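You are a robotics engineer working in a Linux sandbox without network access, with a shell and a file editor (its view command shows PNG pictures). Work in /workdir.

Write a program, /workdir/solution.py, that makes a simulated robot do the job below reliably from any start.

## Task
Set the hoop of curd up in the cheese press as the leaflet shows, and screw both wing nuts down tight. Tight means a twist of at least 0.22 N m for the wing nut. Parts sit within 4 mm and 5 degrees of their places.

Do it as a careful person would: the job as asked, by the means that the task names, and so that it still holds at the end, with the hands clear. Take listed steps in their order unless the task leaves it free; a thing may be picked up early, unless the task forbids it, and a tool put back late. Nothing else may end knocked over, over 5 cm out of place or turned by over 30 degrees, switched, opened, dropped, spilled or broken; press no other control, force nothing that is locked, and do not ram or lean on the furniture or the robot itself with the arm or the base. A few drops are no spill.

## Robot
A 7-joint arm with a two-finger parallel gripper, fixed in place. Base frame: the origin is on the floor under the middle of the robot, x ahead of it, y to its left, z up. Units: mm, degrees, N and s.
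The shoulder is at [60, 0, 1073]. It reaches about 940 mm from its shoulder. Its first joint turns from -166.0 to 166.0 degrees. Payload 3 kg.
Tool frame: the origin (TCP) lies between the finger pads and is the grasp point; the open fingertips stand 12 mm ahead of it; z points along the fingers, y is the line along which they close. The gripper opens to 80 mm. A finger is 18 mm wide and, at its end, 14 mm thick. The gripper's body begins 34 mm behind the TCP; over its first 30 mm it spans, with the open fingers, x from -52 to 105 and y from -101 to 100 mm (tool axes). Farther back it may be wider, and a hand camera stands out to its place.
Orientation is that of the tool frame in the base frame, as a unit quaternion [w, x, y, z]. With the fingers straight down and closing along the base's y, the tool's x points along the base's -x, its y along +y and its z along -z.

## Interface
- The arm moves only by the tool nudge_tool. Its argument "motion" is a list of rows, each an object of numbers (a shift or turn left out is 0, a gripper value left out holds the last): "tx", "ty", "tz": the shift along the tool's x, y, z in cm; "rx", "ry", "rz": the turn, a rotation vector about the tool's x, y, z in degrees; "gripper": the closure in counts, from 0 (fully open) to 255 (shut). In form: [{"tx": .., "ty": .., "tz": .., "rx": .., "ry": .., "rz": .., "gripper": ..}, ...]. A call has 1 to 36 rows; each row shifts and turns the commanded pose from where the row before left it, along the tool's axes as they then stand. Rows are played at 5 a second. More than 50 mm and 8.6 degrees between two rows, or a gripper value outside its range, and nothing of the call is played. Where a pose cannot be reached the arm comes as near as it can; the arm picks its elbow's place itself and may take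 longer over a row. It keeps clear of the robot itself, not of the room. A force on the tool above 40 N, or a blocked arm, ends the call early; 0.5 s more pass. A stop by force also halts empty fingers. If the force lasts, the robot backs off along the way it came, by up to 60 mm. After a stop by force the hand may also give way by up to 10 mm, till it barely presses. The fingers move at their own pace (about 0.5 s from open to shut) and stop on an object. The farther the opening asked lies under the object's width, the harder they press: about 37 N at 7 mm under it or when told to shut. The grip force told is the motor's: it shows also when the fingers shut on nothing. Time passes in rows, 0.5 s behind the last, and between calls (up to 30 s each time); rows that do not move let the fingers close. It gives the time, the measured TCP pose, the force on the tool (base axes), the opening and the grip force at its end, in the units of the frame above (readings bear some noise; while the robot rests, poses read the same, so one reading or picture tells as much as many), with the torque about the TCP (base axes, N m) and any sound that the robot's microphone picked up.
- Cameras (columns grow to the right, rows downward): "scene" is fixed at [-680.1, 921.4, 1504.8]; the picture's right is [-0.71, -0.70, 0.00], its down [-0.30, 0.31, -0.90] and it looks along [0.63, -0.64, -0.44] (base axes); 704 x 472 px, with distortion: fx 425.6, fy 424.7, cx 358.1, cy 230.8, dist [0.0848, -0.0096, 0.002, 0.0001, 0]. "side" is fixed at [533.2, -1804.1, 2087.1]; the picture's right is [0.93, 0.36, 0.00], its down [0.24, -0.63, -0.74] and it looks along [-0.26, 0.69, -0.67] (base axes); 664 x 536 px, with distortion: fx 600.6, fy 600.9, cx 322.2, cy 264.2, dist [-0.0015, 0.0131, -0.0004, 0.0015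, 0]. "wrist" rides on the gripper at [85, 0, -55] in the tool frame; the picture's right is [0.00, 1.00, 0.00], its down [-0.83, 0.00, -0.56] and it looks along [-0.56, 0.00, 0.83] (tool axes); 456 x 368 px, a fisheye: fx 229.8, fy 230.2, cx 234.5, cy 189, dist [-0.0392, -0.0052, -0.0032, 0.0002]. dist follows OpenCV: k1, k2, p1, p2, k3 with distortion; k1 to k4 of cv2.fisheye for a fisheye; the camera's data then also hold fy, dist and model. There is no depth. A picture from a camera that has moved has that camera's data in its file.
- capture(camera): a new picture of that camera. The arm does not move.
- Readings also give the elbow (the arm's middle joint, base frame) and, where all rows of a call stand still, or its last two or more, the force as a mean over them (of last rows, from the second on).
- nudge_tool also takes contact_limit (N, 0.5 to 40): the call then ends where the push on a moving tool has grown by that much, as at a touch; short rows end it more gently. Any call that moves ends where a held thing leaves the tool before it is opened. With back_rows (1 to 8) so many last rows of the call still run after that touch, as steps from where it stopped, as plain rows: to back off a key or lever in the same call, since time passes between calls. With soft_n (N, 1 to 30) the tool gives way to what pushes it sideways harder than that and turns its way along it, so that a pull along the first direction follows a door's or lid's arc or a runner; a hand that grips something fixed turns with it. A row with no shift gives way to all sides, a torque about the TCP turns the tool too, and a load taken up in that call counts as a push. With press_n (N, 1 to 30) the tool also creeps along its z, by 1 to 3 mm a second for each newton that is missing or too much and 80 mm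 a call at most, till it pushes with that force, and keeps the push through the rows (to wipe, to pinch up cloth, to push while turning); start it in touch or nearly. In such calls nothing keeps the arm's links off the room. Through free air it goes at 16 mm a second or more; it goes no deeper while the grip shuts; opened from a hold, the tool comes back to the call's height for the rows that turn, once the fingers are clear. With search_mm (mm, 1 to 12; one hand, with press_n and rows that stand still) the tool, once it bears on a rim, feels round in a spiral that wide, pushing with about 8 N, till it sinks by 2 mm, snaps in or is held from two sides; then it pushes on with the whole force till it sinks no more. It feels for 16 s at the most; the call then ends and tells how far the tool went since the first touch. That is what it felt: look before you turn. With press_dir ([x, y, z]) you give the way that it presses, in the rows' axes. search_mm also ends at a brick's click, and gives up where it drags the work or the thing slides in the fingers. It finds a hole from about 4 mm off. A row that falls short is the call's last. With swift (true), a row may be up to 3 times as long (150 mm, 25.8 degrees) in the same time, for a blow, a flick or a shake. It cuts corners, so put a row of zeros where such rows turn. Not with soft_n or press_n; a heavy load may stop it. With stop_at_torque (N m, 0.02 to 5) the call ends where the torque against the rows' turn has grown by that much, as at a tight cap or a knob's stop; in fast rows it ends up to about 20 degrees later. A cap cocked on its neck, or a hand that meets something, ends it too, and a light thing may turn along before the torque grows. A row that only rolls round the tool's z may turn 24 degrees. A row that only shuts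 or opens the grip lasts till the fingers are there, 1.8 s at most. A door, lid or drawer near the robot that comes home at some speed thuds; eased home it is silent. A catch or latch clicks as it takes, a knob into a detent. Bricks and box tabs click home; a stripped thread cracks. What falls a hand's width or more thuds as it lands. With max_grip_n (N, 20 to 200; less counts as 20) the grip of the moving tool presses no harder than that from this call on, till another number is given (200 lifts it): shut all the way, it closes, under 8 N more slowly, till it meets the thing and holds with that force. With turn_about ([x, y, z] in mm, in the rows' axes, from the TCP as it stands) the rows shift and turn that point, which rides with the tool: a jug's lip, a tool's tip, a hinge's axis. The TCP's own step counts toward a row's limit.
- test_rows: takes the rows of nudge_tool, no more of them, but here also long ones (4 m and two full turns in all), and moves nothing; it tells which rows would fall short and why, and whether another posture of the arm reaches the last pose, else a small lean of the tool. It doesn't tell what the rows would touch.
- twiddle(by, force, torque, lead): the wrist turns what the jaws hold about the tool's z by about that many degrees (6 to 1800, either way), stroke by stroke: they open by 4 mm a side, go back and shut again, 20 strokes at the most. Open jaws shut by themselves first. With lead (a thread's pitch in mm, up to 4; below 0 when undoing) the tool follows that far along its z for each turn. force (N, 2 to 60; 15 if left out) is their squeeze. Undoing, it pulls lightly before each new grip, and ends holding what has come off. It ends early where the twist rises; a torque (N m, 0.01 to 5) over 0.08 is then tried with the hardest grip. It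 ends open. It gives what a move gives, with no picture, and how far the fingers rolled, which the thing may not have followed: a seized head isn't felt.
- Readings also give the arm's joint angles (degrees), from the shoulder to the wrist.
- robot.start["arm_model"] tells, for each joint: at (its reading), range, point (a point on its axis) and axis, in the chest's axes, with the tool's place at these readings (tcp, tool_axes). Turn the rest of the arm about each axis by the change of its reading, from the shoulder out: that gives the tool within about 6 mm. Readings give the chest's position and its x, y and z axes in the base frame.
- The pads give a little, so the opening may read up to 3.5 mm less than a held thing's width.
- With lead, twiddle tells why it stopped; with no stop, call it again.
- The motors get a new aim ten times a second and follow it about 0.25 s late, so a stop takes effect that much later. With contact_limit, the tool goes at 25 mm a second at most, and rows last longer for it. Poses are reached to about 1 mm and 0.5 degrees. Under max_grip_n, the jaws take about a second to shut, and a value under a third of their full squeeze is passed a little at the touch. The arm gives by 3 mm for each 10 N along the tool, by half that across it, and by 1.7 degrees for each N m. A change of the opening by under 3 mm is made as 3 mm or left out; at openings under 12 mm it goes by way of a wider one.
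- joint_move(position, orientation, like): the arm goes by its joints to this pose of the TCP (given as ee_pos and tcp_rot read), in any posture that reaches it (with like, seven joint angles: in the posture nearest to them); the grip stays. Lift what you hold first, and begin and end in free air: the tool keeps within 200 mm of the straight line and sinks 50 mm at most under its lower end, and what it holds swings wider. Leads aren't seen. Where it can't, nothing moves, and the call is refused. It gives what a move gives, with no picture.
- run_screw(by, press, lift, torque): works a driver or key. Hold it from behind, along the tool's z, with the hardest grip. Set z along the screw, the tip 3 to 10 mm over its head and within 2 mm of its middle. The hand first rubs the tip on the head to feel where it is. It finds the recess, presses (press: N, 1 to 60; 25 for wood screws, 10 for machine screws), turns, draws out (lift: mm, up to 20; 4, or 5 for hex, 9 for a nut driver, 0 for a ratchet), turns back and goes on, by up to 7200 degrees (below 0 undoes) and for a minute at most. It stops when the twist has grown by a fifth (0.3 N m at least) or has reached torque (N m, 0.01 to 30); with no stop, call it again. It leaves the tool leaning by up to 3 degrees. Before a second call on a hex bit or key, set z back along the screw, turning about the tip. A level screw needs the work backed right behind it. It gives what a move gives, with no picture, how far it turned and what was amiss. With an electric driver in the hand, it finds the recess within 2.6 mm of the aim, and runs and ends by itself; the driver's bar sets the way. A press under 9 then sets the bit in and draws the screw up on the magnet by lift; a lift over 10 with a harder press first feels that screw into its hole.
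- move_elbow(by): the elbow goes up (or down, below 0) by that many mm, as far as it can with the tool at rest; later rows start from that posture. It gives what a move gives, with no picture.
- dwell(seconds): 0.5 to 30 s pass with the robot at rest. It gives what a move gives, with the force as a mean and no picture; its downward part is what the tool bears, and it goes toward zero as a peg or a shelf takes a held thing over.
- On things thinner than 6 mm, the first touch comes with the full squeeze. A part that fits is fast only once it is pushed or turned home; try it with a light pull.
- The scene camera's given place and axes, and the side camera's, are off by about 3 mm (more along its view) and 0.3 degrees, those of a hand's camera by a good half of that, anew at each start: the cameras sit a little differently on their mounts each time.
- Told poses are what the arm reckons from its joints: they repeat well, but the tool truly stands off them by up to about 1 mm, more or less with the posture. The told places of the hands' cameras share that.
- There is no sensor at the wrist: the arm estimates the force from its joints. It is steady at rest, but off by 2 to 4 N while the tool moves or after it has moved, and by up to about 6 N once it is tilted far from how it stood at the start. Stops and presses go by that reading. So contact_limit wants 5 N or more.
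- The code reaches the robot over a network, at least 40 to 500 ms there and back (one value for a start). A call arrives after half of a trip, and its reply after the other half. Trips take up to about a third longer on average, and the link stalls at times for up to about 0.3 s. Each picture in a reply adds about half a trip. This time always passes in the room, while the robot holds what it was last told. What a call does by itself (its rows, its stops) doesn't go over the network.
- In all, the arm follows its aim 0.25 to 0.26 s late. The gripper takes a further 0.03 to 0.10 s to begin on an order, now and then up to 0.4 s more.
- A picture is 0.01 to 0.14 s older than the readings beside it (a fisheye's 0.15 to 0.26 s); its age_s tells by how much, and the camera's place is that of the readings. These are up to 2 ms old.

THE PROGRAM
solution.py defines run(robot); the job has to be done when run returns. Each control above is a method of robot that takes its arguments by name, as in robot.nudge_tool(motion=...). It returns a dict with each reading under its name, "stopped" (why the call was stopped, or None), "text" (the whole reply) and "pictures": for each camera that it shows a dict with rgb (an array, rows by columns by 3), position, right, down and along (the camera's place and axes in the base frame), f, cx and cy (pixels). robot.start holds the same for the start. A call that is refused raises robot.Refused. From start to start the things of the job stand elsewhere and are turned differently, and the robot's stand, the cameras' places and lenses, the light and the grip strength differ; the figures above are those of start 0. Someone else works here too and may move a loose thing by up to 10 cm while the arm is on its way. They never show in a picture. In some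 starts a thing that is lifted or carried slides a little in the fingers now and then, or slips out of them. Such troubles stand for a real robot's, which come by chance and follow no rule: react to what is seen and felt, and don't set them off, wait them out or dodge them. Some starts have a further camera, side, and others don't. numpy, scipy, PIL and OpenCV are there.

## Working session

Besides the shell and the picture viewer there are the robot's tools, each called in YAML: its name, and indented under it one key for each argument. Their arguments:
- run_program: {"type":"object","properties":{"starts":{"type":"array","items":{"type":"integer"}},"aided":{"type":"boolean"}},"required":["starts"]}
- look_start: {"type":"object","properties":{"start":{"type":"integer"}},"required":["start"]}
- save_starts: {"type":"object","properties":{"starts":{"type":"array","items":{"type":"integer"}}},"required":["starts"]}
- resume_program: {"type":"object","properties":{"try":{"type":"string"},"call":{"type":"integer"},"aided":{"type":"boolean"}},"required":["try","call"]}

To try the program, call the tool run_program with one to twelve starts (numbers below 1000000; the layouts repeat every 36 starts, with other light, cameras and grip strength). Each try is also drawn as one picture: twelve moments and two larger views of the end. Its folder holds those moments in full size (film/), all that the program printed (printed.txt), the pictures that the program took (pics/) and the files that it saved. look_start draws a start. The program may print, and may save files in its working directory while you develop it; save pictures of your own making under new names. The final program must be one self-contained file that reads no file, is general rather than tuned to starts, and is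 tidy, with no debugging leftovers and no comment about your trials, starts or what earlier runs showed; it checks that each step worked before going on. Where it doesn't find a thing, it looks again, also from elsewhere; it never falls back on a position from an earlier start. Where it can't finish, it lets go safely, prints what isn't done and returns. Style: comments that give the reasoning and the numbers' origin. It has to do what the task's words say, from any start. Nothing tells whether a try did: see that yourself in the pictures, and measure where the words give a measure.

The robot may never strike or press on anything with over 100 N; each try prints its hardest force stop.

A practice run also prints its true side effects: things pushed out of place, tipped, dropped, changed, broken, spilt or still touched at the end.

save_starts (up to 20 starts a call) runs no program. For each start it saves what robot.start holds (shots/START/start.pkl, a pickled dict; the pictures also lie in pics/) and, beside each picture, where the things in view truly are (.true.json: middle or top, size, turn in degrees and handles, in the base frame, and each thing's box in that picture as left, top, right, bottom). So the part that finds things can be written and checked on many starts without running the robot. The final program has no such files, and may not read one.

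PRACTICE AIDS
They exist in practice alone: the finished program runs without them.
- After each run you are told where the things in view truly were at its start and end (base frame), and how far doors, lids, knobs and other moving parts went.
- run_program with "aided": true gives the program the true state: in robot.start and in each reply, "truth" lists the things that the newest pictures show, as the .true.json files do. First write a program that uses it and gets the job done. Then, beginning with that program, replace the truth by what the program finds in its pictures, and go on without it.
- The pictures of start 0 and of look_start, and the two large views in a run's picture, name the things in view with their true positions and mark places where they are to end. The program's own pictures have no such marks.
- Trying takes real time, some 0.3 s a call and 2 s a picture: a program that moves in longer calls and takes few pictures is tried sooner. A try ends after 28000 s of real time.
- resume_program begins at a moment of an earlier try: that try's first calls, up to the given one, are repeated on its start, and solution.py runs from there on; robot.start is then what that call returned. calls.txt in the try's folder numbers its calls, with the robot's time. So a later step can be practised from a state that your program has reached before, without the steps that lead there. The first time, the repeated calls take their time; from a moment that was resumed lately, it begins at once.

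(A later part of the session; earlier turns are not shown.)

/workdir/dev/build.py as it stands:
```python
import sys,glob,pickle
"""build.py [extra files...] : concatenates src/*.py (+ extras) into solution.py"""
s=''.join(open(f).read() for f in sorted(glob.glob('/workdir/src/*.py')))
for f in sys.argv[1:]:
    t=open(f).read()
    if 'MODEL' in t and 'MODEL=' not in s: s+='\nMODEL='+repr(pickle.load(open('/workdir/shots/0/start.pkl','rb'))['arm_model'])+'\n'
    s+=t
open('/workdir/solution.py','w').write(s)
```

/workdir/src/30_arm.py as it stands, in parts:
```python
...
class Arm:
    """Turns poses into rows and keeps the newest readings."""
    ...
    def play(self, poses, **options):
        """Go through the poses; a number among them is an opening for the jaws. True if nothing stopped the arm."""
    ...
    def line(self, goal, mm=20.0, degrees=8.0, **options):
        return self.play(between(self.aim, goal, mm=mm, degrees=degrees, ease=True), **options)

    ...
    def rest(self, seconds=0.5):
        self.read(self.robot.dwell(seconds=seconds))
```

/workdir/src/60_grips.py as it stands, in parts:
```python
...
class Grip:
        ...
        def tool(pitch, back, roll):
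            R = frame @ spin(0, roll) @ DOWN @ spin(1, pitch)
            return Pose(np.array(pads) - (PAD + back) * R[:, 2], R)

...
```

```bash
cd /workdir && cat src/30_arm.py && cat dev/x_nut.py && cat dev/log.py dev/drop.py
```

```text
# ---------------------------------------------------------------- the arm

OPEN = 80.0


class Trouble(Exception):
    """A step didn't go as meant; the caller looks again and decides."""


class Chain:
    """The arm's kinematics, to foresee its reach and where its links will be.

    The links' lengths are those of arm_model, written for the arm stretched straight up."""

    UPPER, FORE, HAND = np.array([82.5, 0, 316]), np.array([-82.5, 0, 384]), np.array([-88, 0, 207])

    def __init__(self, start):
        model = start["arm_model"]
        self.shoulder = np.add(start["chest position"], model["point"][0])
        self.range = np.array(model["range"]) + [4, -4]
        # The elbow is straight at 27 degrees, and an arm that has passed that point doesn't come back.
        self.range[3, 0] = 36

    def forward(self, q):
        """The tool's pose, and a point on each joint's axis and that axis."""
        R, p, points, axes = np.eye(3), self.shoulder, np.empty((7, 3)), np.empty((7, 3))
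        for i, link in enumerate((None, None, self.UPPER, self.FORE, None, self.HAND, None)):
            points[i], axes[i] = p, R[:, 2 - i % 2]
            R = R @ spin(2 - i % 2, q[i])
            p = p if link is None else p + R @ link
        return Pose(p, R), points, axes

    def allowed(self, q, spare=0):
        return np.all((q > self.range[:, 0] + spare) & (q < self.range[:, 1] - spare), axis=-1)

    @staticmethod
    def twin(q):
        """The other setting of the shoulder's three joints that puts the arm in the same place."""
        return np.r_[q[0] % 360 - 180, -q[1], q[2] % 360 - 180, q[3:]]

    def postures(self, tool):
        """Elbow-up joint angles for a pose, in closed form for every 6 degrees of the last joint."""
        q7 = np.arange(self.range[6, 0] + 3, self.range[6, 1], 6.0)
        V = tool.R @ spin(2, -q7)
        e = np.einsum("nij,ni->nj", V, self.shoulder - tool.p + V @ self.HAND)    # wrist to shoulder
        a, b = norm(self.UPPER), norm(self.FORE)
        with np.errstate(invalid="ignore"):
            q4 = angle(self.UPPER, self.FORE) + np.degrees(np.arccos(((e ** 2).sum(1) - a * a - b * b) / (2 * a * b)))
            d = -self.FORE - spin(1, -q4) @ self.UPPER      # the same line in the forearm's axes
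            q6 = np.degrees(np.arctan2(e[:, 0], -e[:, 2]) - np.arccos(-d[:, 2] / np.hypot(e[:, 0], e[:, 2])))
        f = np.einsum("nij,nj->ni", spin(1, q6), e)
        q5 = (np.degrees(np.arctan2(d[:, 1], d[:, 0]) - np.arctan2(f[:, 1], f[:, 0])) + 180) % 360 - 180
        U = V @ spin(1, -q6) @ spin(2, -q5) @ spin(1, -q4)
        side = np.sign(-U[:, 2, 0])
        q123 = np.degrees([np.arctan2(side * U[:, 1, 2], side * U[:, 0, 2]), side * np.arccos(np.clip(U[:, 2, 2], -1, 1)),
                           np.arctan2(side * U[:, 2, 1], -side * U[:, 2, 0])])
        q = np.c_[q123.T, q4, q5, q6, q7]
        return q[self.allowed(q) & (np.abs(q[:, 2]) < 85) & (np.abs(q[:, 4]) < 130)]

    def follow(self, q, goal):
        """Joints for a pose near that of q, by least joint motion as the arm itself does; None if out of range."""
        for _ in range(8):
            tool, points, axes = self.forward(q)
            gap = tool.gap_to(goal)
            if np.abs(gap).max() < 0.3:
                return q if self.allowed(q) else None
            jacobian = np.vstack([np.radians(np.cross(axes, tool.p - points).T), axes.T])
            step = jacobian.T @ np.linalg.solve(jacobian @ jacobian.T + 1e-4 * np.eye(6), gap)
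            q = q + step * min(1, 20 / np.abs(step).max())
        return None

    def stretch(self, tool):
        """How near the wrist can be to the shoulder for this pose."""
        line = self.shoulder - (tool.p - self.HAND[2] * tool.axis)
        along = line @ tool.axis
        return np.hypot(along, norm(line - along * tool.axis) + self.HAND[0])

    def reaches(self, tool):
        return self.stretch(tool) < 717     # the span of the arm with the elbow at its limit

    def balls(self, q):
        """Balls that cover the forearm and the wrist, which bulges 130 mm to one side."""
        _, points, axes = self.forward(q)
        wrist, fore, side, roll = points[4], axes[4], axes[5], axes[6]
        head = points[6] - self.HAND[2] * roll
        centres = [wrist, wrist + 40 * side, wrist + 80 * side, wrist + 85 * side - 55 * fore,
                   wrist + 80 * side - 110 * fore, wrist + 55 * side - 165 * fore, wrist - 220 * fore,
                   wrist - 290 * fore, (wrist + head) / 2, head - 30 * roll, head + 15 * roll, head + 55 * roll]
        return np.array(centres), np.array([56, 60, 55, 45, 42, 48, 62, 62, 54, 52, 50, 48])


def between(a, b, way=0, mm=45.0, degrees=8.0, ease=False):
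    """Poses from a to b. The turn is split into one about the vertical and a tilt, so that what
    hangs level stays level; way adds a whole turn to go round the other side."""
    yaw = twist(b.R @ a.R.T)
    tilt = rotvec(spin(2, -yaw) @ b.R @ a.R.T)
    yaw -= 360 * np.sign(yaw) * way
    count = max(1, int(np.ceil(max(norm(b.p - a.p) / mm, np.hypot(yaw, norm(tilt)) / degrees))))
    steps = np.ones(count)
    if ease and count > 1:
        steps = np.r_[0.5, steps[1:], 0.5]
    return [Pose(a.p + s * (b.p - a.p), spin(2, s * yaw) @ from_rotvec(s * tilt) @ a.R)
            for s in np.cumsum(steps) / steps.sum()]


class Arm:
    """Turns poses into rows and keeps the newest readings."""

    def __init__(self, robot):
        self.robot, self.chain = robot, Chain(robot.start)
        self.read(robot.start)
        self.aim = self.tool    # rows count from the commanded pose, which the arm misses by up to 1 mm

    def read(self, reply):
        w, x, y, z = reply["tcp_rot"]
        self.tool = Pose(reply["ee_pos"], Rotation.from_quat([x, y, z, w]).as_matrix())
        self.q, self.gap = np.array(reply["joint angles"]), reply["finger_gap"]
        self.force, self.torque = np.array(reply["wrist_force"]), np.array(reply["ft_torque"])
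        self.stopped, self.reply = reply["stopped"], reply

    def play(self, poses, **options):
        """Go through the poses; a number among them is an opening for the jaws. True if nothing stopped the arm."""
        for first in range(0, len(poses), 36):
            rows = []
            for pose in poses[first:first + 36]:
                if not isinstance(pose, Pose):
                    rows.append({"gripper": int(round(255 * (1 - np.clip(pose, 0, OPEN) / OPEN)))})
                    continue
                step = self.aim.inv() @ pose
                rows.append(dict(zip(("tx", "ty", "tz", "rx", "ry", "rz"), np.r_[step.p / 10, rotvec(step.R)].tolist())))
                self.aim = pose
            self.read(self.robot.nudge_tool(motion=rows, **options))
            miss = self.tool.gap_to(self.aim)
            if self.stopped or "press_n" in options or norm(miss[:3]) > 12 or norm(miss[3:]) > 6:
                self.aim = self.tool
                return not self.stopped and "press_n" in options
        return True

    def line(self, goal, mm=20.0, degrees=8.0, **options):
        return self.play(between(self.aim, goal, mm=mm, degrees=degrees, ease=True), **options)

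    def repose(self, q):
        """Swing to another posture. Where the robot finds no way, it may find one with the elbow raised, or to the twin."""
        goal = self.chain.forward(q)[0]
        x, y, z, w = Rotation.from_matrix(goal.R).as_quat().tolist()
        for like in (q, q, self.chain.twin(q)):
            try:
                self.read(self.robot.joint_move(position=goal.p.tolist(), orientation=[w, x, y, z], like=like.tolist()))
                self.aim = self.tool if self.stopped else goal
                return not self.stopped
            except self.robot.Refused:
                with contextlib.suppress(self.robot.Refused):
                    self.read(self.robot.move_elbow(by=200))
        return False

    def travel(self, steps):
        """Carry out a plan of Room.plan."""
        for step in steps:
            if not (self.play(step) if isinstance(step, list) else self.repose(step)):
                raise Trouble(f"stopped on the way: {self.stopped or 'out of reach'}")

    def settle(self, goal, mm=0.35, degrees=0.35):
        """The joints stick within about a millimetre of their aim: shift the aim till the reading fits."""
        for _ in range(5):
            miss = self.tool.gap_to(goal)
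            if norm(miss[:2]) < mm and abs(miss[2]) < 2 * mm and norm(miss[3:]) < degrees:
                break
            self.line(self.aim.moved(0.8 * miss))

    def jaws(self, gap):
        self.play([gap])

    def roll(self, degrees, step, sink=0.0):
        """Poses that roll the tool about its own z from its aim, and sink it along that."""
        count = int(np.ceil(abs(degrees) / step))
        return [self.aim @ Pose(Z * sink * i / count, spin(2, degrees * i / count)) for i in range(1, count + 1)]

    def rest(self, seconds=0.5):
        self.read(self.robot.dwell(seconds=seconds))


def run(robot):
    np.set_printoptions(precision=1, suppress=True, linewidth=200)
    arm = Arm(robot)
    def show(tag):
        r = arm.reply
        c = robot.capture(camera="wrist")
        t = [(x['centre'], x['tilt'], x['yaw']) for x in c.get('truth') or [] if x['name'] in ('wing nut', 'press base') and x['centre'][0] > 380]
        print(tag, arm.tool.p, f'lean {angle(arm.tool.axis, -Z):.1f} q7 {arm.q[6]:.0f}', 'gap', arm.gap, 'F', arm.force, 'Tz', arm.torque[2], r['grasp_force'], r['stopped'], t)
    show('start')
    for k in range(4):
        arm.aim = arm.tool
        rows = [{"rz": 8.0, "tz": 0.1 * PITCH * 8 / 360}] * 5
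        arm.read(robot.nudge_tool(motion=rows, soft_n=2)); show('stroke')
    arm.aim = arm.tool
    arm.jaws(29.6); show('open')


# ---- DEV LOGGING (not part of the solution)
import pickle, time, traceback, sys
_NAMES={'press base':'BASE','drip pan':'PAN','drain cup':'CUP','cheese hoop':'HOOP','follower disc':'FOLLOWER','pusher block':'BLOCK','cross bar':'BAR','press spring':'SPRING','brass collar':'COLLAR','wing nut':'NUT'}
_L={'f':None,'n':0,'t':0,'truth':None,'looks':0,'job':None}
np.set_printoptions(precision=1,suppress=True,linewidth=200)
def _log(*a):
    if _L['f'] is None: _L['f']=open('log.txt','w')
    print(f"[{_L['n']:4d} {_L['t']:6.1f}]",*a,file=_L['f'],flush=True)
def _dump(t): return None if t is None else (t.kind.name,t.pose.p.copy(),t.pose.R.copy())
def _state(sc): return dict(board=_dump(sc.board),base=_dump(sc.base),stack=[_dump(t) for t in sc.stack],loose=[_dump(t) for t in sc.loose],mount=(sc.mount.p.copy(),sc.mount.R.copy()),leaflet=_dump(sc.finder and sc.finder.leaflet))
def _err(t):
    if t is None: return 'None'
    c=[x for x in _L['truth'] or [] if globals().get(_NAMES.get(x['name'],'')) is t.kind]
    s=f"{t.kind.name} tilt{t.tilt:.1f}"
    if not c: return s+f' at{t.middle}'
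    ref=t.middle if t.kind is not BASE else t.pose@(0,0,110)
    x=min(c,key=lambda x:norm(np.array(x['centre'])-ref)); d=ref-np.array(x['centre'])
    s+=f"/{x['tilt']} err{d}"
    if t.kind in(BASE,BAR,NUT) and t.tilt<45: s+=f" dyaw{(heading(t.pose.R[:,0])-x['yaw']+90)%180-90:.1f}"
    return s
class _Spy:
    def __init__(s,r): s.r=r; s.start=r.start; s.Refused=r.Refused
    def __getattr__(s,k):
        f=getattr(s.r,k)
        def g(**a):
            _L['n']+=1; rep=f(**a); _L['t']=rep.get('time_s',_L['t'])
            if k=='capture':
                _L['truth']=rep.get('truth'); _L['pic']=rep['pictures']
            elif rep.get('stopped') or 'search_mm' in a or k in('joint_move','move_elbow','twiddle'):
                _log('  ',k,{x:y for x,y in a.items() if x not in('motion','position','orientation','like','press_dir')},'STOP',str(rep.get('stopped'))[:150],'F',rep['wrist_force'],'T',rep['ft_torque'],'gap',rep['finger_gap'],'q',np.round(rep['joint angles']))
            return rep
        return g
def _wrap(cls,name,show,before=None):
    f=getattr(cls,name)
    def g(self,*a,**k):
        t0=time.process_time()
        if before: before(self,a)
        try: r=f(self,*a,**k)
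        except Trouble as e: _log(name,'TROUBLE',e); raise
        dt=time.process_time()-t0
        try: s=show(self,a,r)
        except Exception: s='logerr '+traceback.format_exc()
        if s is not None: _log(name,s,f'cpu{dt:.1f}' if dt>1.5 else '')
        return r
    setattr(cls,name,g)
def _look(sc,a,v):
    job=_L['job']; pic={k:x for k,x in v.lens.items() if k!='rgb'}
    pickle.dump(dict(lens=pic,png=cv2.imencode('.png',np.ascontiguousarray(v.lens['rgb']))[1],ee=v.tool.p,R=v.tool.R,gap=v.gap,truth=_L['truth'],state=_state(sc),held=_dump(job.held),q=sc.arm.q,caller=sys._getframe(2).f_code.co_name),open(f"L{_L['n']:04d}.pkl",'wb'))
_wrap(Scene,'look',_look)
_wrap(Scene,'begin',lambda s,a,r:f"mount {np.r_[s.mount.p,rotvec(s.mount.R)*10]} base {_err(s.base)} leaflet {(s.board.pose.inv()@s.finder.leaflet.pose.p)[0]:.0f}\n     "+'\n     '.join(_err(t) for t in s.loose))
_wrap(Scene,'survey',lambda s,a,r:'\n     '+'\n     '.join(_err(t) for t in s.loose))
_wrap(Scene,'relocate',lambda s,a,r:_err(r)+('' if r is None else f' moved {norm(r.middle-a[0].middle):.1f}'))
_wrap(Scene,'sight_press',lambda s,a,r:f'{r} {_err(s.base)}')
_wrap(Scene,'sight_held',lambda s,a,r:f'score {r[1]:.2f} {_err(r[0])} slid {a[1].pose.gap_to(a[0].tool.inv()@r[0].pose)}')
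_wrap(Scene,'sight_seated',lambda s,a,r:f'score {r:.2f} {_err(a[1])} in press {s.base.pose.inv()@a[1].pose.p}')
_wrap(Job,'decide',lambda s,a,r:'None' if not r else f"{r[0].kind.name} tilt{r[0].tilt:.0f} at{(s.scene.board.pose.inv()@r[0].middle)} lean{angle(r[1][3].axis,-Z):.0f} pitch{angle(r[1][0].tool.axis,-Z):.0f} cost{r[1][0].cost:.1f} gap{r[1][1]:.0f} press={r[2].in_press} steps{len(r[3])}")
_wrap(Job,'pick',lambda s,a,r:f'gap {s.arm.gap} F{s.arm.force}')
_wrap(Job,'check_grip',lambda s,a,r:None,lambda s,a:_log('gap',s.arm.gap,'tool z',s.arm.tool.p[2]) if a and s.held.kind is NUT else None)
_wrap(Job,'shove',lambda s,a,r:f'to {s.scene.board.pose.inv()@a[0].middle}')
_wrap(Job,'lower',lambda s,a,r:f'{r} off {a[0].gap_to(s.arm.tool)} F{s.arm.force} gap {s.arm.gap} q{np.round(s.arm.q)}')
_wrap(Scene,'sight_rod',lambda s,a,r:f'{s.base.pose.R.T@r[1]} yaw {(twist(a[1].R@s.base.pose.R.T)+90)%180-90:.2f} tilt {angle(a[1].axis,Z):.1f} z {a[1].p[2]-s.base.pose.p[2]:.1f}')
_wrap(Scene,'follow_press',lambda s,a,r:f'{r} T{s.arm.torque[2]} q7 {s.arm.q[6]:.0f} {_err(s.base)}')
_wrap(Job,'thread_bar',lambda s,a,r:f'{r}')
_wrap(Job,'centre_bar',lambda s,a,r:f'{a[0]:.0f} {a[1]} F{s.arm.force}')
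_wrap(Job,'wind',lambda s,a,r:f'{a} -> {r} T{s.arm.torque.tolist()} F{s.arm.force} gap {s.arm.gap} q7 {s.arm.q[6]}')
_wrap(Job,'start_thread',lambda s,a,r:f'T{s.arm.torque.tolist()} F{s.arm.force} q7 {s.arm.q[6]} held {s.held.pose.p}')
_wrap(Job,'grip_nut',lambda s,a,r:f'F{s.arm.force} gap {s.arm.gap} q{np.round(s.arm.q)}')
_wrap(Job,'sits_right',lambda s,a,r:None if r else 'False')
_wrap(Job,'tighten',lambda s,a,r:f'{r}')
_wrap(Job,'put_in',lambda s,a,r:f'==== done {a[0][0].name}',lambda s,a:pickle.dump(dict(_state(s.scene),white=s.scene.finder.white,aim=(s.arm.aim.p,s.arm.aim.R)),open(f"S{_L['n']:04d}.pkl",'wb')))
_wrap(Arm,'rest',lambda s,a,r:f'T{s.torque.tolist()}' if sys._getframe(2).f_code.co_name=='tighten' else None)
_init=Job.__init__
def _i(s,r): _L['job']=s; _init(s,r)
Job.__init__=_i
_run=run
def run(robot):
    try: _run(_Spy(robot))
    except Exception: _log(traceback.format_exc()); print(traceback.format_exc()[-120:])
    _log('END cpu',time.process_time())
_wrap(Job,'low_way',lambda s,a,r:None if s.held.kind in(PAN,CUP,HOOP) else 'None' if not r else f'{len(r)} rows to {s.scene.board.pose.inv()@(r[-1]@s.held.pose@s.held.kind.middle)}')
_wrap(Job,'free_hand',lambda s,a,r:None,lambda s,a:_log('free_hand at',s.scene.board.pose.inv()@s.arm.tool.p))


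# ---- DEV: let go of parts on the way, to practise the recovery (not part of the solution)
_D={'n':None,'left':3,'rng':None}
def _arm_drop(job,a):
    if _D['rng'] is None: _D['rng']=np.random.default_rng(int(abs(job.scene.board.pose.p[:2]).sum()*1000))
    p={FOLLOWER:.25,BLOCK:.25,BAR:.3,SPRING:.4,COLLAR:.4,NUT:.4}.get(job.held.kind,0)
    _D['n']=int(_D['rng'].integers(4,42)) if _D['left'] and _D['rng'].random()<p else None
_wrap(Job,'low_way',lambda s,a,r:None,_arm_drop)
_wrap(Job,'look_at_held',lambda s,a,r:None,lambda s,a:_D.update(n=None))
_ga=_Spy.__getattr__
def _ga2(s,k):
    g=_ga(s,k)
    if k!='nudge_tool': return g
    def h(motion,**a):
        job=_L['job']
        if _D['n'] is None or not job.held: _D['n']=None; return g(motion=motion,**a)
        if _D['n']>=len(motion): _D['n']-=len(motion); return g(motion=motion,**a)
        k=_D['n']; motion=[dict(r) for r in motion[:k+2]]; motion[k]['gripper']=int(255*(1-min(80,job.grip.width+8)/80)); _D['n']=None; _D['left']-=1
        rep=dict(g(motion=motion,**a)); rep['stopped']='test drop'; _log('DROP',job.held.kind.name,'at',job.scene.board.pose.inv()@np.array(rep['ee_pos'])); return rep
    return h
_Spy.__getattr__=_ga2
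Job.run_down=lambda s,n:None
Job.tighten=lambda s,n:0
```

```bash
cd /workdir && ls runs | sed -n 1,400p | tr '\n' ' ' | cut -c1-2500; echo; for r in runs/039_*; do echo $r; grep -B4 -A2 "start_thread" $r/log.txt | grep -E "search_mm|lower|start_thread|sight_seated|STOP" | cut -c1-210; done 2>/dev/null | head -130
```

```text
003_start3 004_start3 005_start0 006_start0 007_start0 008_start0 009_start0 010_start0 011_start0 012_start0 013_start38 013_start47 013_start57 013_start60 013_start64 013_start69 014_start36 014_start37 014_start40 014_start41 015_start36 015_start37 015_start40 015_start41 016_start36 016_start37 016_start39 016_start40 016_start41 016_start48 017_start36 017_start37 017_start39 017_start40 017_start41 018_start38 018_start47 018_start56 018_start57 018_start63 018_start64 018_start69 018_start72 019_start72 020_start72 021_start72 022_start72 023_start72 024_start63 025_start63 026_start69 027_start103 027_start105 027_start74 027_start78 027_start83 027_start92 027_start93 027_start96 028_start96 029_start96 030_start96 031_start110 031_start115 031_start118 031_start119 031_start125 031_start128 031_start129 031_start135 031_start136 031_start137 031_start138 031_start141 032_start119 032_start47 032_start57 032_start60 033_start138 034_start119 034_start135 034_start146 034_start155 034_start161 034_start165 034_start168 034_start171 034_start172 034_start174 034_start175 034_start177 035_start175 036_start175 037_start175 038_start175 039_start180 039_start182 039_start185 039_start188 039_start192 039_start194 039_start197 039_start200 039_start203 039_start206 039_start209 039_start213 040_start185 041_start185 

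runs/039_start180
runs/039_start182
runs/039_start185
[ 437  750.6]    nudge_tool {'contact_limit': 6} STOP stopped in row 5: the force on the tool changed by as much as was asked; the commanded pose now lies on the row's line, as far along as the tool got F [-2.6
[ 437  750.6] lower True off [-0.6  0.1 -0.5 -0.1  0.2  0. ] F[-2.6  1.6 -3.8] gap 18.9 q[ -6.  17.  59. 120. -19.  52. -58.] 
[ 438  755.5] start_thread T[0.05, 0.07, -0.18] F[-0.1 -1.  -0.1] q7 98.8 held [-1.6  0.  15. ] 
[ 443  761.3] sight_seated score 0.28 wing nut tilt0.8/0 err[ 97.7 -62.7 216.3] dyaw-56.3 in press [ 82.    0.2 216.9] 
[ 479  822.6]    nudge_tool {'contact_limit': 6} STOP stopped in row 5: the force on the tool changed by as much as was asked; the commanded pose now lies on the row's line, as far along as the tool got F [-0.6
[ 480  826.6]    nudge_tool {'press_n': 3, 'search_mm': 4} STOP stopped in row 2: it sank and bears again, or is held from two sides; the commanded pose is now the measured one F [-1.3, -1.1, -0.5] T [0.21, -0.
[ 481  828.1]    nudge_tool {'contact_limit': 6} STOP stopped in row 3: the force on the tool changed by as much as was asked; the commanded pose now lies on the row's line, as far along as the tool got F [-1.5
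[ 481  828.1] lower True off [-0.3 -0.5  0.3 -0.  -0.  -0. ] F[-1.5 -1.4  0.4] gap 19.2 q[-21.  20.  57. 117. -21.  54. -57.] 
[ 482  833.0] start_thread T[0.03, 0.05, -0.1] F[ 1.1  6.5 -0.7] q7 98.1 held [ 0.3  0.7 15.3] 
[ 487  839.6] sight_seated score 0.67 wing nut tilt0.9/0 err[ 0.9  0.4 -0.2] dyaw-0.1 in press [-82.   -0.3 216.5] 
runs/039_start188
runs/039_start192
[ 403  642.0]    nudge_tool {'contact_limit': 6} STOP stopped in row 5: the force on the tool changed by as much as was asked; the commanded pose now lies on the row's line, as far along as the tool got F [-0.4
[ 403  642.0] lower True off [-0.2 -0.6  1.4 -0.1 -0.1  0. ] F[-0.4 -1.   3.4] gap 19.0 q[  73.   21.  -36.  108.   15.   55. -104.] 
[ 404  647.1] start_thread T[0.41, -0.06, 0.11] F[-4.7 -2.4  1.1] q7 62.6 held [-0.7 -0.9 13.3] 
[ 409  652.5] sight_seated score 0.69 wing nut tilt1.8/0 err[ 0.7  0.3 -1.9] dyaw-0.0 in press [ 82.2  -0.3 214.7] 
[ 426  681.2]    nudge_tool {'contact_limit': 6} STOP stopped in row 5: the force on the tool changed by as much as was asked; the commanded pose now lies on the row's line, as far along as the tool got F [0.0,
[ 426  681.2] lower True off [-0.6  0.   0.5 -0.  -0.1 -0.4] F[ 0.  -0.5  2.8] gap 19.0 q[ 60.  29. -40.  99.  21.  60. -61.] 
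[ 427  686.1] start_thread T[0.31, 0.09, -0.07] F[1.7 2.3 2.5] q7 97.3 held [-0.2 -0.3 15.1] 
[ 432  691.5] sight_seated score 0.75 wing nut tilt0.8/0 err[ 0.6  1.4 -0.8] dyaw-0.4 in press [-82.1  -0.1 215.7] 
runs/039_start194
runs/039_start197
[ 369  520.8]    nudge_tool {'contact_limit': 6} STOP stopped in row 5: the force on the tool changed by as much as was asked; the commanded pose now lies on the row's line, as far along as the tool got F [-1.8
[ 369  520.8] lower True off [-0.9  1.   0.3  0.2  0.   0. ] F[-1.8  0.8  2.9] gap 18.5 q[ 81.  24. -45. 108.  20.  57. -18.] 
[ 370  524.5] start_thread T[-0.28, 0.13, 0.23] F[1.9 4.8 0.6] q7 94.8 held [ 0.5  0.4 14.9] 
[ 375  529.4] sight_seated score 0.64 wing nut tilt1.3/0 err[-0.1 -2.  -2.1] dyaw-0.3 in press [ 82.1  -0.1 214.6] 
[ 586  886.3]    nudge_tool {'contact_limit': 6} STOP stopped in row 6: the force on the tool changed by as much as was asked; the commanded pose now lies on the row's line, as far along as the tool got F [1.1,
[ 586  886.3] lower True off [-0.4  0.3  0.3  0.1  0.1  0.2] F[1.1 1.3 4. ] gap 18.9 q[ 63.  30. -43. 100.  23.  60. -64.] 
[ 587  892.7] start_thread T[-0.38, 0.3, 0.12] F[ 4.5  0.3 -1.3] q7 95.5 held [-0.4  0.5 14.3] 
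[ 592  897.3] sight_seated score 0.69 wing nut tilt0.8/0 err[-1.2 -1.8 -1.7] dyaw-0.6 in press [-82.4  -0.4 215. ] 
runs/039_start200
[ 322  425.8]    nudge_tool {'contact_limit': 6} STOP stopped in row 5: the force on the tool changed by as much as was asked; the commanded pose now lies on the row's line, as far along as the tool got F [-0.5
[ 322  425.8] lower True off [-0.2  0.2  0.8  0.2  0.  -0. ] F[-0.5  2.6  1.1] gap 19.4 q[ 25.  18.  21. 109.  -8.  54. -70.] 
[ 323  430.5] start_thread T[-0.12, -0.29, 0.19] F[-1.3 -3.3 -1.2] q7 97.8 held [-0.6 -0.6 13.7] 
[ 328  435.5] sight_seated score 0.73 wing nut tilt1.7/0 err[-0.9 -1.3 -2. ] dyaw-1.1 in press [ 82.1  -0.4 214.8] 
[ 347  462.0]    nudge_tool {'contact_limit': 6} STOP stopped in row 5: the force on the tool changed by as much as was asked; the commanded pose now lies on the row's line, as far along as the tool got F [0.5,
[ 347  462.0] lower True off [ 0.2 -1.3  0.9  0.1  0.  -0.1] F[ 0.5 -1.3 -1.8] gap 18.9 q[ 10.  22.  22. 104. -10.  56. -68.] 
[ 348  466.8] start_thread T[0.0, 0.05, -0.06] F[ 3.1 -2.3 -5.2] q7 97.0 held [ 0.5 -0.2 13.8] 
[ 353  471.7] sight_seated score 0.70 wing nut tilt1.4/0 err[-1.3  0.  -0.8] dyaw-0.7 in press [-82.2  -0.4 215.6] 
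runs/039_start203
runs/039_start206
runs/039_start209
[ 351  516.6]    nudge_tool {'contact_limit': 6} STOP stopped in row 5: the force on the tool changed by as much as was asked; the commanded pose now lies on the row's line, as far along as the tool got F [0.6,
[ 351  516.6] lower True off [-0.3 -0.3  0.4  0.1 -0.3 -0.2] F[0.6 0.8 0.8] gap 19.0 q[ 49.  26. -10.  96.   5.  58. -67.] 
[ 352  521.4] start_thread T[0.05, 0.04, -0.01] F[-3.1 -4.7  2.1] q7 95.9 held [-0.  -0.5 14.6] 
[ 357  526.6] sight_seated score 0.69 wing nut tilt1.1/0 err[-2.1 -0.8 -3. ] dyaw-0.6 in press [ 81.9  -0.7 213.6] 
[ 377  555.3]    nudge_tool {'contact_limit': 6} STOP stopped in row 3: the force on the tool changed by as much as was asked; the commanded pose now lies on the row's line, as far along as the tool got F [0.2,
[ 378  561.1]    nudge_tool {'press_n': 3, 'search_mm': 4} STOP stopped in row 2: it sank and bears again, or is held from two sides; the commanded pose is now the measured one F [0.6, 1.7, 2.5] T [-0.07, -0.04
[ 379  562.5]    nudge_tool {'contact_limit': 6} STOP stopped in row 3: the force on the tool changed by as much as was asked; the commanded pose now lies on the row's line, as far along as the tool got F [-0.1
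[ 379  562.5] lower True off [-0.7 -2.1  1.4 -0.1  0.1  0. ] F[-0.1  1.   2.3] gap 19.0 q[ 33.  32.  -8.  87.   5.  62. -50.] 
[ 380  566.9] start_thread T[0.06, -0.14, -0.06] F[-2.4  5.4  0.7] q7 96.4 held [ 0.1 -0.5 13.3] 
[ 385  571.8] sight_seated score 0.74 wing nut tilt1.1/0 err[-2.6  1.8 -1.7] dyaw-0.6 in press [-82.6  -0.8 215.2] 
runs/039_start213
[ 542 1098.4]    nudge_tool {'contact_limit': 6} STOP stopped in row 5: the force on the tool changed by as much as was asked; the commanded pose now lies on the row's line, as far along as the tool got F [-0.2
[ 542 1098.4] lower True off [-0.  -0.6 -0.3 -0.  -0.1 -0.1] F[-0.2  0.3  0.8] gap 19.0 q[ 28.  18.  13. 109.  -5.  54. -61.] 
[ 543 1103.5] start_thread T[0.33, 0.2, -0.04] F[ 1.2  4.5 -1.7] q7 97.6 held [-0.2  0.8 14. ] 
[ 548 1110.3] sight_seated score 0.66 wing nut tilt1.2/0 err[ 1.5 -2.8 -3. ] dyaw0.4 in press [ 82.1  -0.3 213.9] 
[ 580 1191.7]    nudge_tool {'contact_limit': 6} STOP stopped in row 5: the force on the tool changed by as much as was asked; the commanded pose now lies on the row's line, as far along as the tool got F [-0.5
[ 580 1191.7] lower True off [-0.  -0.5  0.4 -0.1  0.1  0.1] F[-0.5 -0.3  0.1] gap 19.0 q[ -17.   33.   51.   99.  -29.   62. -108.] 
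[ 581 1197.1] start_thread T[0.03, 0.17, -0.01] F[ 5.7  2.6 -2.9] q7 61.3 held [-0.1  1.7 14.2] 
[ 586 1203.8] sight_seated score 0.66 wing nut tilt1.3/0 err[ 0.9 -0.6 -0.9] dyaw-1.2 in press [-81.8  -0.6 215.8] 
```

```bash
cd /workdir && cat > dev/x_nut.py <<'EOF'


def run(robot):
    np.set_printoptions(precision=1, suppress=True, linewidth=200)
    arm = Arm(robot)
    def show(tag):
        r = arm.reply
        c = robot.capture(camera="wrist")
        t = [(x['centre'], x['tilt'], x['yaw']) for x in c.get('truth') or [] if x['name'] in ('wing nut', 'press base') and x['centre'][0] > 380]
        print(tag, r['time_s'], arm.tool.p, 'gap', arm.gap, 'F', arm.force, r['grasp_force'], str(r['stopped'])[:60], t)
    show('start')
    arm.rest(); show('rest')
    arm.rest(); show('rest')
    arm.aim = arm.tool
    for k in range(3):
        arm.play([arm.aim] * 2, press_n=3, search_mm=4, press_dir=(arm.aim.R.T @ -Z).tolist()); show('search')
        print(arm.reply['text'][:330])
        arm.rest(); show('rest')
    arm.line(arm.aim + Z * -4, mm=3, contact_limit=6); show('push')
    arm.rest(); show('rest')
EOF
python3 dev/build.py dev/x_nut.py
```

```text
(no output)
```

resume_program:
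  try: "039_start185"
  call: 437
  aided: true

```text
start 185: the program ran to its end; ended at 782 s after 21 calls; force stops 0; side effects: press nut is still touched; picture: runs/042_start185/film.png
truly, at the start (base frame, mm): press base middle [484.0, 378.0, 862.0], turned -45.0 degrees; drip pan middle [382.0, 530.0, 760.0], turned -45.0 degrees; drain cup middle [297.0, 417.0, 766.0], turned -45.0 degrees; cheese hoop middle [268.0, 610.0, 797.0], turned 150.0 degrees; follower disc middle [767.0, 159.0, 767.0], turned 35.0 degrees; pusher block middle [627.0, 101.0, 770.0], turned -17.0 degrees; cross bar middle [412.0, 276.0, 761.0], turned -62.0 degrees; press spring middle [663.0, 337.0, 767.0], turned -90.0 degrees; brass collar middle [537.0, 219.0, 768.0], turned -45.0 degrees; press spring middle [741.0, 252.0, 767.0], turned 132.0 degrees; brass collar middle [576.0, 180.0, 768.0], turned -45.0 degrees; wing nut middle [647.0, 12.0, 752.0], turned -117.0 degrees; wing nut middle [552.0, 150.0, 764.0], turned 123.0 degrees
truly, at the end (base frame, mm): press base middle [484.0, 378.0, 862.0], turned -45.0 degrees; drip pan middle [484.0, 377.0, 785.0], turned -12.0 degrees; drain cup middle [484.0, 379.0, 795.0], turned -28.0 degrees; cheese hoop middle [484.0, 378.0, 831.0], turned 134.0 degrees; follower disc middle [485.0, 378.0, 866.0], turned 4.0 degrees; pusher block middle [485.0, 378.0, 888.0], turned -17.0 degrees; cross bar middle [485.0, 378.0, 915.0], turned -45.0 degrees; press spring middle [426.0, 435.0, 939.0], turned -90.0 degrees; brass collar middle [426.0, 436.0, 958.0], turned -41.0 degrees; press spring middle [543.0, 320.0, 939.0], turned 133.0 degrees; wing nut middle [426.0, 436.0, 981.0], turned -45.0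 degrees; wing nut middle [330.0, 498.0, 764.0], turned 32.0 degrees; parts board middle [456.0, 350.0, 755.0], turned -45.0 degrees; leaflet middle [633.0, 543.0, 873.0], turned -44.0 degrees; lamp chimney middle [506.0, 400.0, 601.0], turned -45.0 degrees
436.0, 983.0], 0, -46.0)]
rest 754.5 [428.1 433.7 984.9] gap 18.9 F [-1.9  1.2 -0.8] 20.3 None [([484.0, 378.0, 862.0], 0, -45.0), ([427.0, 436.0, 983.0], 0, -45.0)]
search 762.5 [426.8 433.2 982.8] gap 18.9 F [ 0.8 -1.   0.5] 20.7 stopped in row 2: it sank and bears again, or is held from t [([484.0, 378.0, 862.0], 0, -45.0), ([425.0, 436.0, 981.0], 0, -45.0)]
time_s: 762.5
ee_pos: [426.8, 433.2, 982.8]
tcp_rot: [-0.001, 0.87, -0.494, 0.0]
wrist_force: [0.8, -1.0, 0.5]
mean force: [-0.96, 0.28, 0.9]
ft_torque: [0.14, 0.05, -0.09]
finger_gap: 18.9
grasp_force: 20.7
joint angles: [-6.4, 17.0, 58.6, 120.1, -18.5, 52.2, -58.3]
elbow: [201.0, 55.0, 1362.9]
joints allow a turn about the too
rest 764.5 [426.8 433.2 982.8] gap 18.9 F [ 0.5 -1.   0.4] 19.5 None [([484.0, 378.0, 862.0], 0, -45.0), ([425.0, 436.0, 981.0], 0, -45.0)]
search 769.1 [427.3 433.6 982.8] gap 18.9 F [-0.4 -1.   1.7] 19.7 stopped in row 2: it sank and bears again, or is held from t [([484.0, 378.0, 862.0], 0, -45.0), ([426.0, 436.0, 981.0], 0, -45.0)]
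time_s: 769.1
ee_pos: [427.3, 433.6, 982.8]
tcp_rot: [-0.002, 0.869, -0.495, 0.001]
wrist_force: [-0.4, -1.0, 1.7]
mean force: [0.67, -0.82, 3.05]
ft_torque: [0.15, 0.07, -0.11]
finger_gap: 18.9
grasp_force: 19.7
joint angles: [-6.2, 17.0, 58.4, 120.0, -18.6, 52.1, -58.1]
elbow: [200.9, 55.0, 1361.9]
joints allow a turn about th
rest 771.0 [427.3 433.6 982.8] gap 18.9 F [-0.1 -1.   0.9] 19.8 None [([484.0, 378.0, 862.0], 0, -45.0), ([426.0, 436.0, 981.0], 0, -45.0)]
search 775.8 [427.5 433.2 982.6] gap 18.9 F [0.8 0.5 0.2] 19.7 stopped in row 2: it sank and bears again, or is held from t [([484.0, 378.0, 862.0], 0, -45.0), ([426.0, 436.0, 981.0], 0, -45.0)]
time_s: 775.8
ee_pos: [427.5, 433.2, 982.6]
tcp_rot: [-0.002, 0.869, -0.495, 0.001]
wrist_force: [0.8, 0.5, 0.2]
mean force: [-0.24, -1.06, 4.0]
ft_torque: [-0.05, 0.1, -0.22]
finger_gap: 18.9
grasp_force: 19.7
joint angles: [-6.2, 16.9, 58.3, 120.1, -18.4, 52.1, -58.3]
elbow: [200.1, 54.9, 1363.0]
joints allow a turn about the 
rest 777.7 [427.5 433.3 982.6] gap 18.9 F [ 0.6  0.7 -0.4] 19.6 None [([484.0, 378.0, 862.0], 0, -45.0), ([426.0, 436.0, 981.0], 0, -45.0)]
push 779.8 [427.5 433.3 982.6] gap 18.9 F [0.6 0.  0.1] 19.5 stopped in row 3: the force on the tool changed by as much a [([484.0, 378.0, 862.0], 0, -45.0), ([426.0, 436.0, 981.0], 0, -45.0)]
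rest 781.7 [427.5 433.3 982.6] gap 18.9 F [1.1 0.  0.1] 20.2 None [([484.0, 378.0, 862.0], 0, -45.0), ([426.0, 436.0, 981.0], 0, -45.0)]
```

```bash
cd /workdir && grep -n "max_grip" runs/039_start185/calls.txt | tail -8 | cut -c1-200; sed -n 420,440p runs/039_start185/calls.txt | cut -c1-220; cat > dev/x_nut.py <<'EOF'


def run(robot):
    np.set_printoptions(precision=1, suppress=True, linewidth=200)
    arm = Arm(robot)
    def show(tag):
        r = arm.reply
        print(tag, r['time_s'], arm.tool.p, 'gap', arm.gap, 'F', arm.force, r['grasp_force'], str(r['stopped'])[:60])
    show('start')
    arm.rest(); arm.aim = arm.tool
    arm.play([0], max_grip_n=200); show('200')
    arm.rest(); show('rest')
    arm.play([5]); show('5')
    arm.rest(); show('rest')
    arm.play([0]); show('0')
    arm.rest(); show('rest')
    arm.play([0], max_grip_n=20); show('20')
    arm.rest(); show('rest')
    arm.play([0], max_grip_n=200); show('200')
    arm.rest(); show('rest')
EOF
python3 dev/build.py dev/x_nut.py
```

```text
420 720.0 s dwell
421 720.4 s capture
422 721.7 s nudge_tool
423 724.9 s nudge_tool
424 725.9 s nudge_tool
425 727.2 s nudge_tool
426 728.2 s nudge_tool
427 736.7 s nudge_tool
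428 740.4 s nudge_tool
429 741.8 s dwell
430 742.1 s capture
431 743.5 s nudge_tool
432 744.6 s nudge_tool
433 745.7 s nudge_tool
434 746.7 s nudge_tool
435 747.8 s nudge_tool
436 748.9 s nudge_tool
437 750.6 s nudge_tool
438 755.5 s nudge_tool
439 756.6 s nudge_tool
440 757.9 s nudge_tool
```

resume_program:
  try: "039_start185"
  call: 437

```text
start 185: the program ran to its end; ended at 764 s after 11 calls; force stops 0; side effects: press nut is still touched; picture: runs/043_start185/film.png
truly, at the start (base frame, mm): press base middle [484.0, 378.0, 862.0], turned -45.0 degrees; drip pan middle [382.0, 530.0, 760.0], turned -45.0 degrees; drain cup middle [297.0, 417.0, 766.0], turned -45.0 degrees; cheese hoop middle [268.0, 610.0, 797.0], turned 150.0 degrees; follower disc middle [767.0, 159.0, 767.0], turned 35.0 degrees; pusher block middle [627.0, 101.0, 770.0], turned -17.0 degrees; cross bar middle [412.0, 276.0, 761.0], turned -62.0 degrees; press spring middle [663.0, 337.0, 767.0], turned -90.0 degrees; brass collar middle [537.0, 219.0, 768.0], turned -45.0 degrees; press spring middle [741.0, 252.0, 767.0], turned 132.0 degrees; brass collar middle [576.0, 180.0, 768.0], turned -45.0 degrees; wing nut middle [647.0, 12.0, 752.0], turned -117.0 degrees; wing nut middle [552.0, 150.0, 764.0], turned 123.0 degrees
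truly, at the end (base frame, mm): press base middle [484.0, 378.0, 862.0], turned -45.0 degrees; drip pan middle [485.0, 377.0, 785.0], turned -12.0 degrees; drain cup middle [484.0, 379.0, 795.0], turned -28.0 degrees; cheese hoop middle [485.0, 378.0, 831.0], turned 134.0 degrees; follower disc middle [485.0, 378.0, 866.0], turned 4.0 degrees; pusher block middle [485.0, 378.0, 888.0], turned -17.0 degrees; cross bar middle [485.0, 379.0, 915.0], turned -45.0 degrees; press spring middle [427.0, 436.0, 939.0], turned -90.0 degrees; brass collar middle [426.0, 436.0, 958.0], turned -41.0 degrees; press spring middle [543.0, 320.0, 939.0], turned 133.0 degrees; wing nut middle [427.0, 436.0, 983.0], turned -45.0 degrees; wing nut middle [330.0, 498.0, 764.0], turned 32.0 degrees; parts board middle [456.0, 350.0, 755.0], turned -45.0 degrees; leaflet middle [633.0, 543.0, 873.0], turned -44.0 degrees; lamp chimney middle [506.0, 400.0, 601.0], turned -45.0 degrees
start 750.6 [427.7 433.7 982.6] gap 18.9 F [-2.6  1.6 -3.8] 19.5 stopped in row 5: the force on the tool changed by as much a
200 753.0 [428.  433.7 984.8] gap 18.9 F [-2.2  1.2 -1. ] 19.5 None
rest 754.4 [428.  433.7 984.8] gap 18.9 F [-2.1  1.4 -1. ] 20.2 None
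5 755.4 [428.  433.7 984.7] gap 18.9 F [-2.2  1.4 -1. ] 20.1 None
rest 756.8 [428.  433.7 984.7] gap 18.9 F [-2.1  1.5 -1.1] 20.1 None
0 757.9 [428.  433.7 984.8] gap 18.9 F [-2.   1.3 -1.1] 20.3 None
rest 759.2 [428.  433.7 984.8] gap 18.9 F [-2.   1.4 -1.1] 19.8 None
20 760.2 [428.  433.7 984.7] gap 18.9 F [-2.2  1.4 -1. ] 19.4 None
rest 761.6 [428.  433.7 984.8] gap 18.9 F [-1.9  1.3 -1.1] 19.8 None
200 762.7 [428.  433.7 984.7] gap 18.9 F [-2.1  1.1 -1.3] 20.0 None
rest 764.0 [428.  433.7 984.7] gap 18.9 F [-2.1  1.4 -1.1] 19.9 None
```

```bash
cd /workdir && cat > dev/x_nut.py <<'EOF'


def run(robot):
    np.set_printoptions(precision=1, suppress=True, linewidth=200)
    arm = Arm(robot)
    def show(tag):
        r = arm.reply
        print(tag, r['time_s'], 'gap', arm.gap, r['grasp_force'], str(r['stopped'])[:60])
    arm.rest(); arm.aim = arm.tool
    arm.play([arm.aim] * 2, press_n=3, search_mm=4, press_dir=(arm.aim.R.T @ -Z).tolist()); show('search')
    arm.play([30], max_grip_n=200); show('open')
    arm.play([0]); show('0')
    arm.rest(); show('rest')
    arm.play([30]); show('open')
    arm.play([0], max_grip_n=20); show('20')
    arm.play([0], max_grip_n=200); show('200')
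    arm.rest(); show('rest')
    arm.play([30]); arm.line(arm.aim + Z * 40)
    arm.play([0]); show('nothing')
    arm.rest(); show('rest')
EOF
python3 dev/build.py dev/x_nut.py; grep -h "grasp_force\|grip" runs/038_start175/printed.txt | head -5
```

```text
(no output)
```

resume_program:
  try: "039_start185"
  call: 437

```text
start 185: the program ran to its end; ended at 785 s after 13 calls; force stops 0; side effects: none; picture: runs/044_start185/film.png
truly, at the start (base frame, mm): press base middle [484.0, 378.0, 862.0], turned -45.0 degrees; drip pan middle [382.0, 530.0, 760.0], turned -45.0 degrees; drain cup middle [297.0, 417.0, 766.0], turned -45.0 degrees; cheese hoop middle [268.0, 610.0, 797.0], turned 150.0 degrees; follower disc middle [767.0, 159.0, 767.0], turned 35.0 degrees; pusher block middle [627.0, 101.0, 770.0], turned -17.0 degrees; cross bar middle [412.0, 276.0, 761.0], turned -62.0 degrees; press spring middle [663.0, 337.0, 767.0], turned -90.0 degrees; brass collar middle [537.0, 219.0, 768.0], turned -45.0 degrees; press spring middle [741.0, 252.0, 767.0], turned 132.0 degrees; brass collar middle [576.0, 180.0, 768.0], turned -45.0 degrees; wing nut middle [647.0, 12.0, 752.0], turned -117.0 degrees; wing nut middle [552.0, 150.0, 764.0], turned 123.0 degrees
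truly, at the end (base frame, mm): press base middle [482.0, 378.0, 862.0], turned -45.0 degrees; drip pan middle [482.0, 377.0, 785.0], turned -12.0 degrees; drain cup middle [482.0, 378.0, 795.0], turned -28.0 degrees; cheese hoop middle [482.0, 377.0, 831.0], turned 134.0 degrees; follower disc middle [482.0, 377.0, 866.0], turned 4.0 degrees; pusher block middle [481.0, 377.0, 888.0], turned -17.0 degrees; cross bar middle [481.0, 377.0, 915.0], turned -45.0 degrees; press spring middle [423.0, 436.0, 939.0], turned -90.0 degrees; brass collar middle [423.0, 436.0, 958.0], turned -45.0 degrees; press spring middle [539.0, 320.0, 939.0], turned 129.0 degrees; brass collar middle [539.0, 320.0, 958.0], turned -44.0 degrees; wing nut middle [424.0, 436.0, 981.0], turned -44.0 degrees; wing nut middle [330.0, 498.0, 764.0], turned 32.0 degrees; parts board middle [456.0, 350.0, 755.0], turned -45.0 degrees; leaflet middle [633.0, 543.0, 873.0], turned -44.0 degrees; lamp chimney middle [506.0, 400.0, 601.0], turned -45.0 degrees
search 769.6 gap 18.9 20.3 None
open 770.9 gap 30.1 0.2 None
0 772.2 gap 18.9 19.9 None
rest 773.6 gap 18.9 20.1 None
open 774.9 gap 30.1 0.1 None
20 776.1 gap 18.9 20.5 None
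200 777.2 gap 18.9 19.9 None
rest 778.6 gap 18.9 19.9 None
nothing 783.0 gap 0.0 15.5 None
rest 784.3 gap 0.0 15.7 None
```

```bash
cd /workdir && cat > dev/x_nut.py <<'EOF'


def run(robot):
    arm = Arm(robot)
    out = []
    def show(tag):
        out.append(f"{tag} {arm.reply['grasp_force']}")
    arm.play([0]); arm.rest(); show('plain')
    arm.play([30]); arm.play([0], max_grip_n=20); arm.rest(); show('20')
    arm.play([0], max_grip_n=200); arm.rest(); show('200')
    arm.play([30]); arm.play([0]); arm.rest(); show('again')
    print(out)
EOF
python3 dev/build.py dev/x_nut.py
```

```text
(no output)
```

run_program:
  starts: [185,175]
  aided: true

```text
start 185: the program ran to its end; ended at 13 s after 10 calls; force stops 0; side effects: none; picture: runs/045_start185/film.png
truly, at the start (base frame, mm): press base middle [484.0, 378.0, 862.0], turned -45.0 degrees; drip pan middle [382.0, 530.0, 760.0], turned -45.0 degrees; drain cup middle [297.0, 417.0, 766.0], turned -45.0 degrees; cheese hoop middle [268.0, 610.0, 797.0], turned 150.0 degrees; follower disc middle [767.0, 159.0, 767.0], turned 35.0 degrees; pusher block middle [627.0, 101.0, 770.0], turned -17.0 degrees; cross bar middle [412.0, 276.0, 761.0], turned -62.0 degrees; press spring middle [663.0, 337.0, 767.0], turned -90.0 degrees; brass collar middle [537.0, 219.0, 768.0], turned -45.0 degrees; press spring middle [741.0, 252.0, 767.0], turned 132.0 degrees; brass collar middle [576.0, 180.0, 768.0], turned -45.0 degrees; wing nut middle [647.0, 12.0, 752.0], turned -117.0 degrees; wing nut middle [552.0, 150.0, 764.0], turned 123.0 degrees
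truly, at the end (base frame, mm): press base middle [484.0, 378.0, 862.0], turned -45.0 degrees; drip pan middle [382.0, 530.0, 760.0], turned -45.0 degrees; drain cup middle [297.0, 417.0, 766.0], turned -45.0 degrees; cheese hoop middle [268.0, 610.0, 797.0], turned 150.0 degrees; follower disc middle [767.0, 159.0, 767.0], turned 35.0 degrees; pusher block middle [627.0, 101.0, 770.0], turned -17.0 degrees; cross bar middle [412.0, 276.0, 761.0], turned -62.0 degrees; press spring middle [663.0, 337.0, 767.0], turned -90.0 degrees; brass collar middle [537.0, 219.0, 768.0], turned -45.0 degrees; press spring middle [741.0, 252.0, 767.0], turned 132.0 degrees; brass collar middle [576.0, 180.0, 768.0], turned -45.0 degrees; wing nut middle [647.0, 12.0, 752.0], turned -117.0 degrees; wing nut middle [552.0, 150.0, 764.0], turned 123.0 degrees
['plain 15.6', '20 15.4', '200 15.3', 'again 15.6']

start 175: the program ran to its end; ended at 14 s after 10 calls; force stops 0; side effects: none; picture: runs/045_start175/film.png
truly, at the start (base frame, mm): press base middle [626.0, 378.0, 862.0], turned -45.0 degrees; drip pan middle [523.0, 530.0, 760.0], turned -45.0 degrees; drain cup middle [438.0, 417.0, 766.0], turned -45.0 degrees; cheese hoop middle [391.0, 528.0, 797.0], turned -45.0 degrees; follower disc middle [909.0, 165.0, 768.0], turned -131.0 degrees; pusher block middle [793.0, 32.0, 758.0], turned -28.0 degrees; cross bar middle [555.0, 251.0, 761.0], turned -45.0 degrees; press spring middle [549.0, 150.0, 749.0], turned 135.0 degrees; brass collar middle [679.0, 219.0, 768.0], turned -45.0 degrees; press spring middle [671.0, 125.0, 767.0], turned -149.0 degrees; brass collar middle [718.0, 180.0, 768.0], turned -45.0 degrees; wing nut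 middle [850.0, 93.0, 752.0], turned 98.0 degrees; wing nut middle [783.0, 174.0, 764.0], turned -107.0 degrees; parts board middle [598.0, 350.0, 755.0], turned -45.0 degrees
truly, at the end (base frame, mm): press base middle [626.0, 378.0, 862.0], turned -45.0 degrees; drip pan middle [523.0, 530.0, 760.0], turned -45.0 degrees; drain cup middle [438.0, 417.0, 766.0], turned -45.0 degrees; cheese hoop middle [391.0, 528.0, 797.0], turned -45.0 degrees; follower disc middle [909.0, 165.0, 768.0], turned -131.0 degrees; pusher block middle [793.0, 32.0, 758.0], turned -28.0 degrees; cross bar middle [555.0, 251.0, 761.0], turned -45.0 degrees; press spring middle [549.0, 150.0, 749.0], turned 135.0 degrees; brass collar middle [679.0, 219.0, 768.0], turned -45.0 degrees; press spring middle [671.0, 125.0, 767.0], turned -149.0 degrees; brass collar middle [718.0, 180.0, 768.0], turned -45.0 degrees; wing nut middle [850.0, 93.0, 752.0], turned 98.0 degrees; wing nut middle [783.0, 174.0, 764.0], turned -107.0 degrees; parts board middle [598.0, 350.0, 755.0], turned -45.0 degrees
['plain 29.7', '20 21.6', '200 21.8', 'again 29.9']
```

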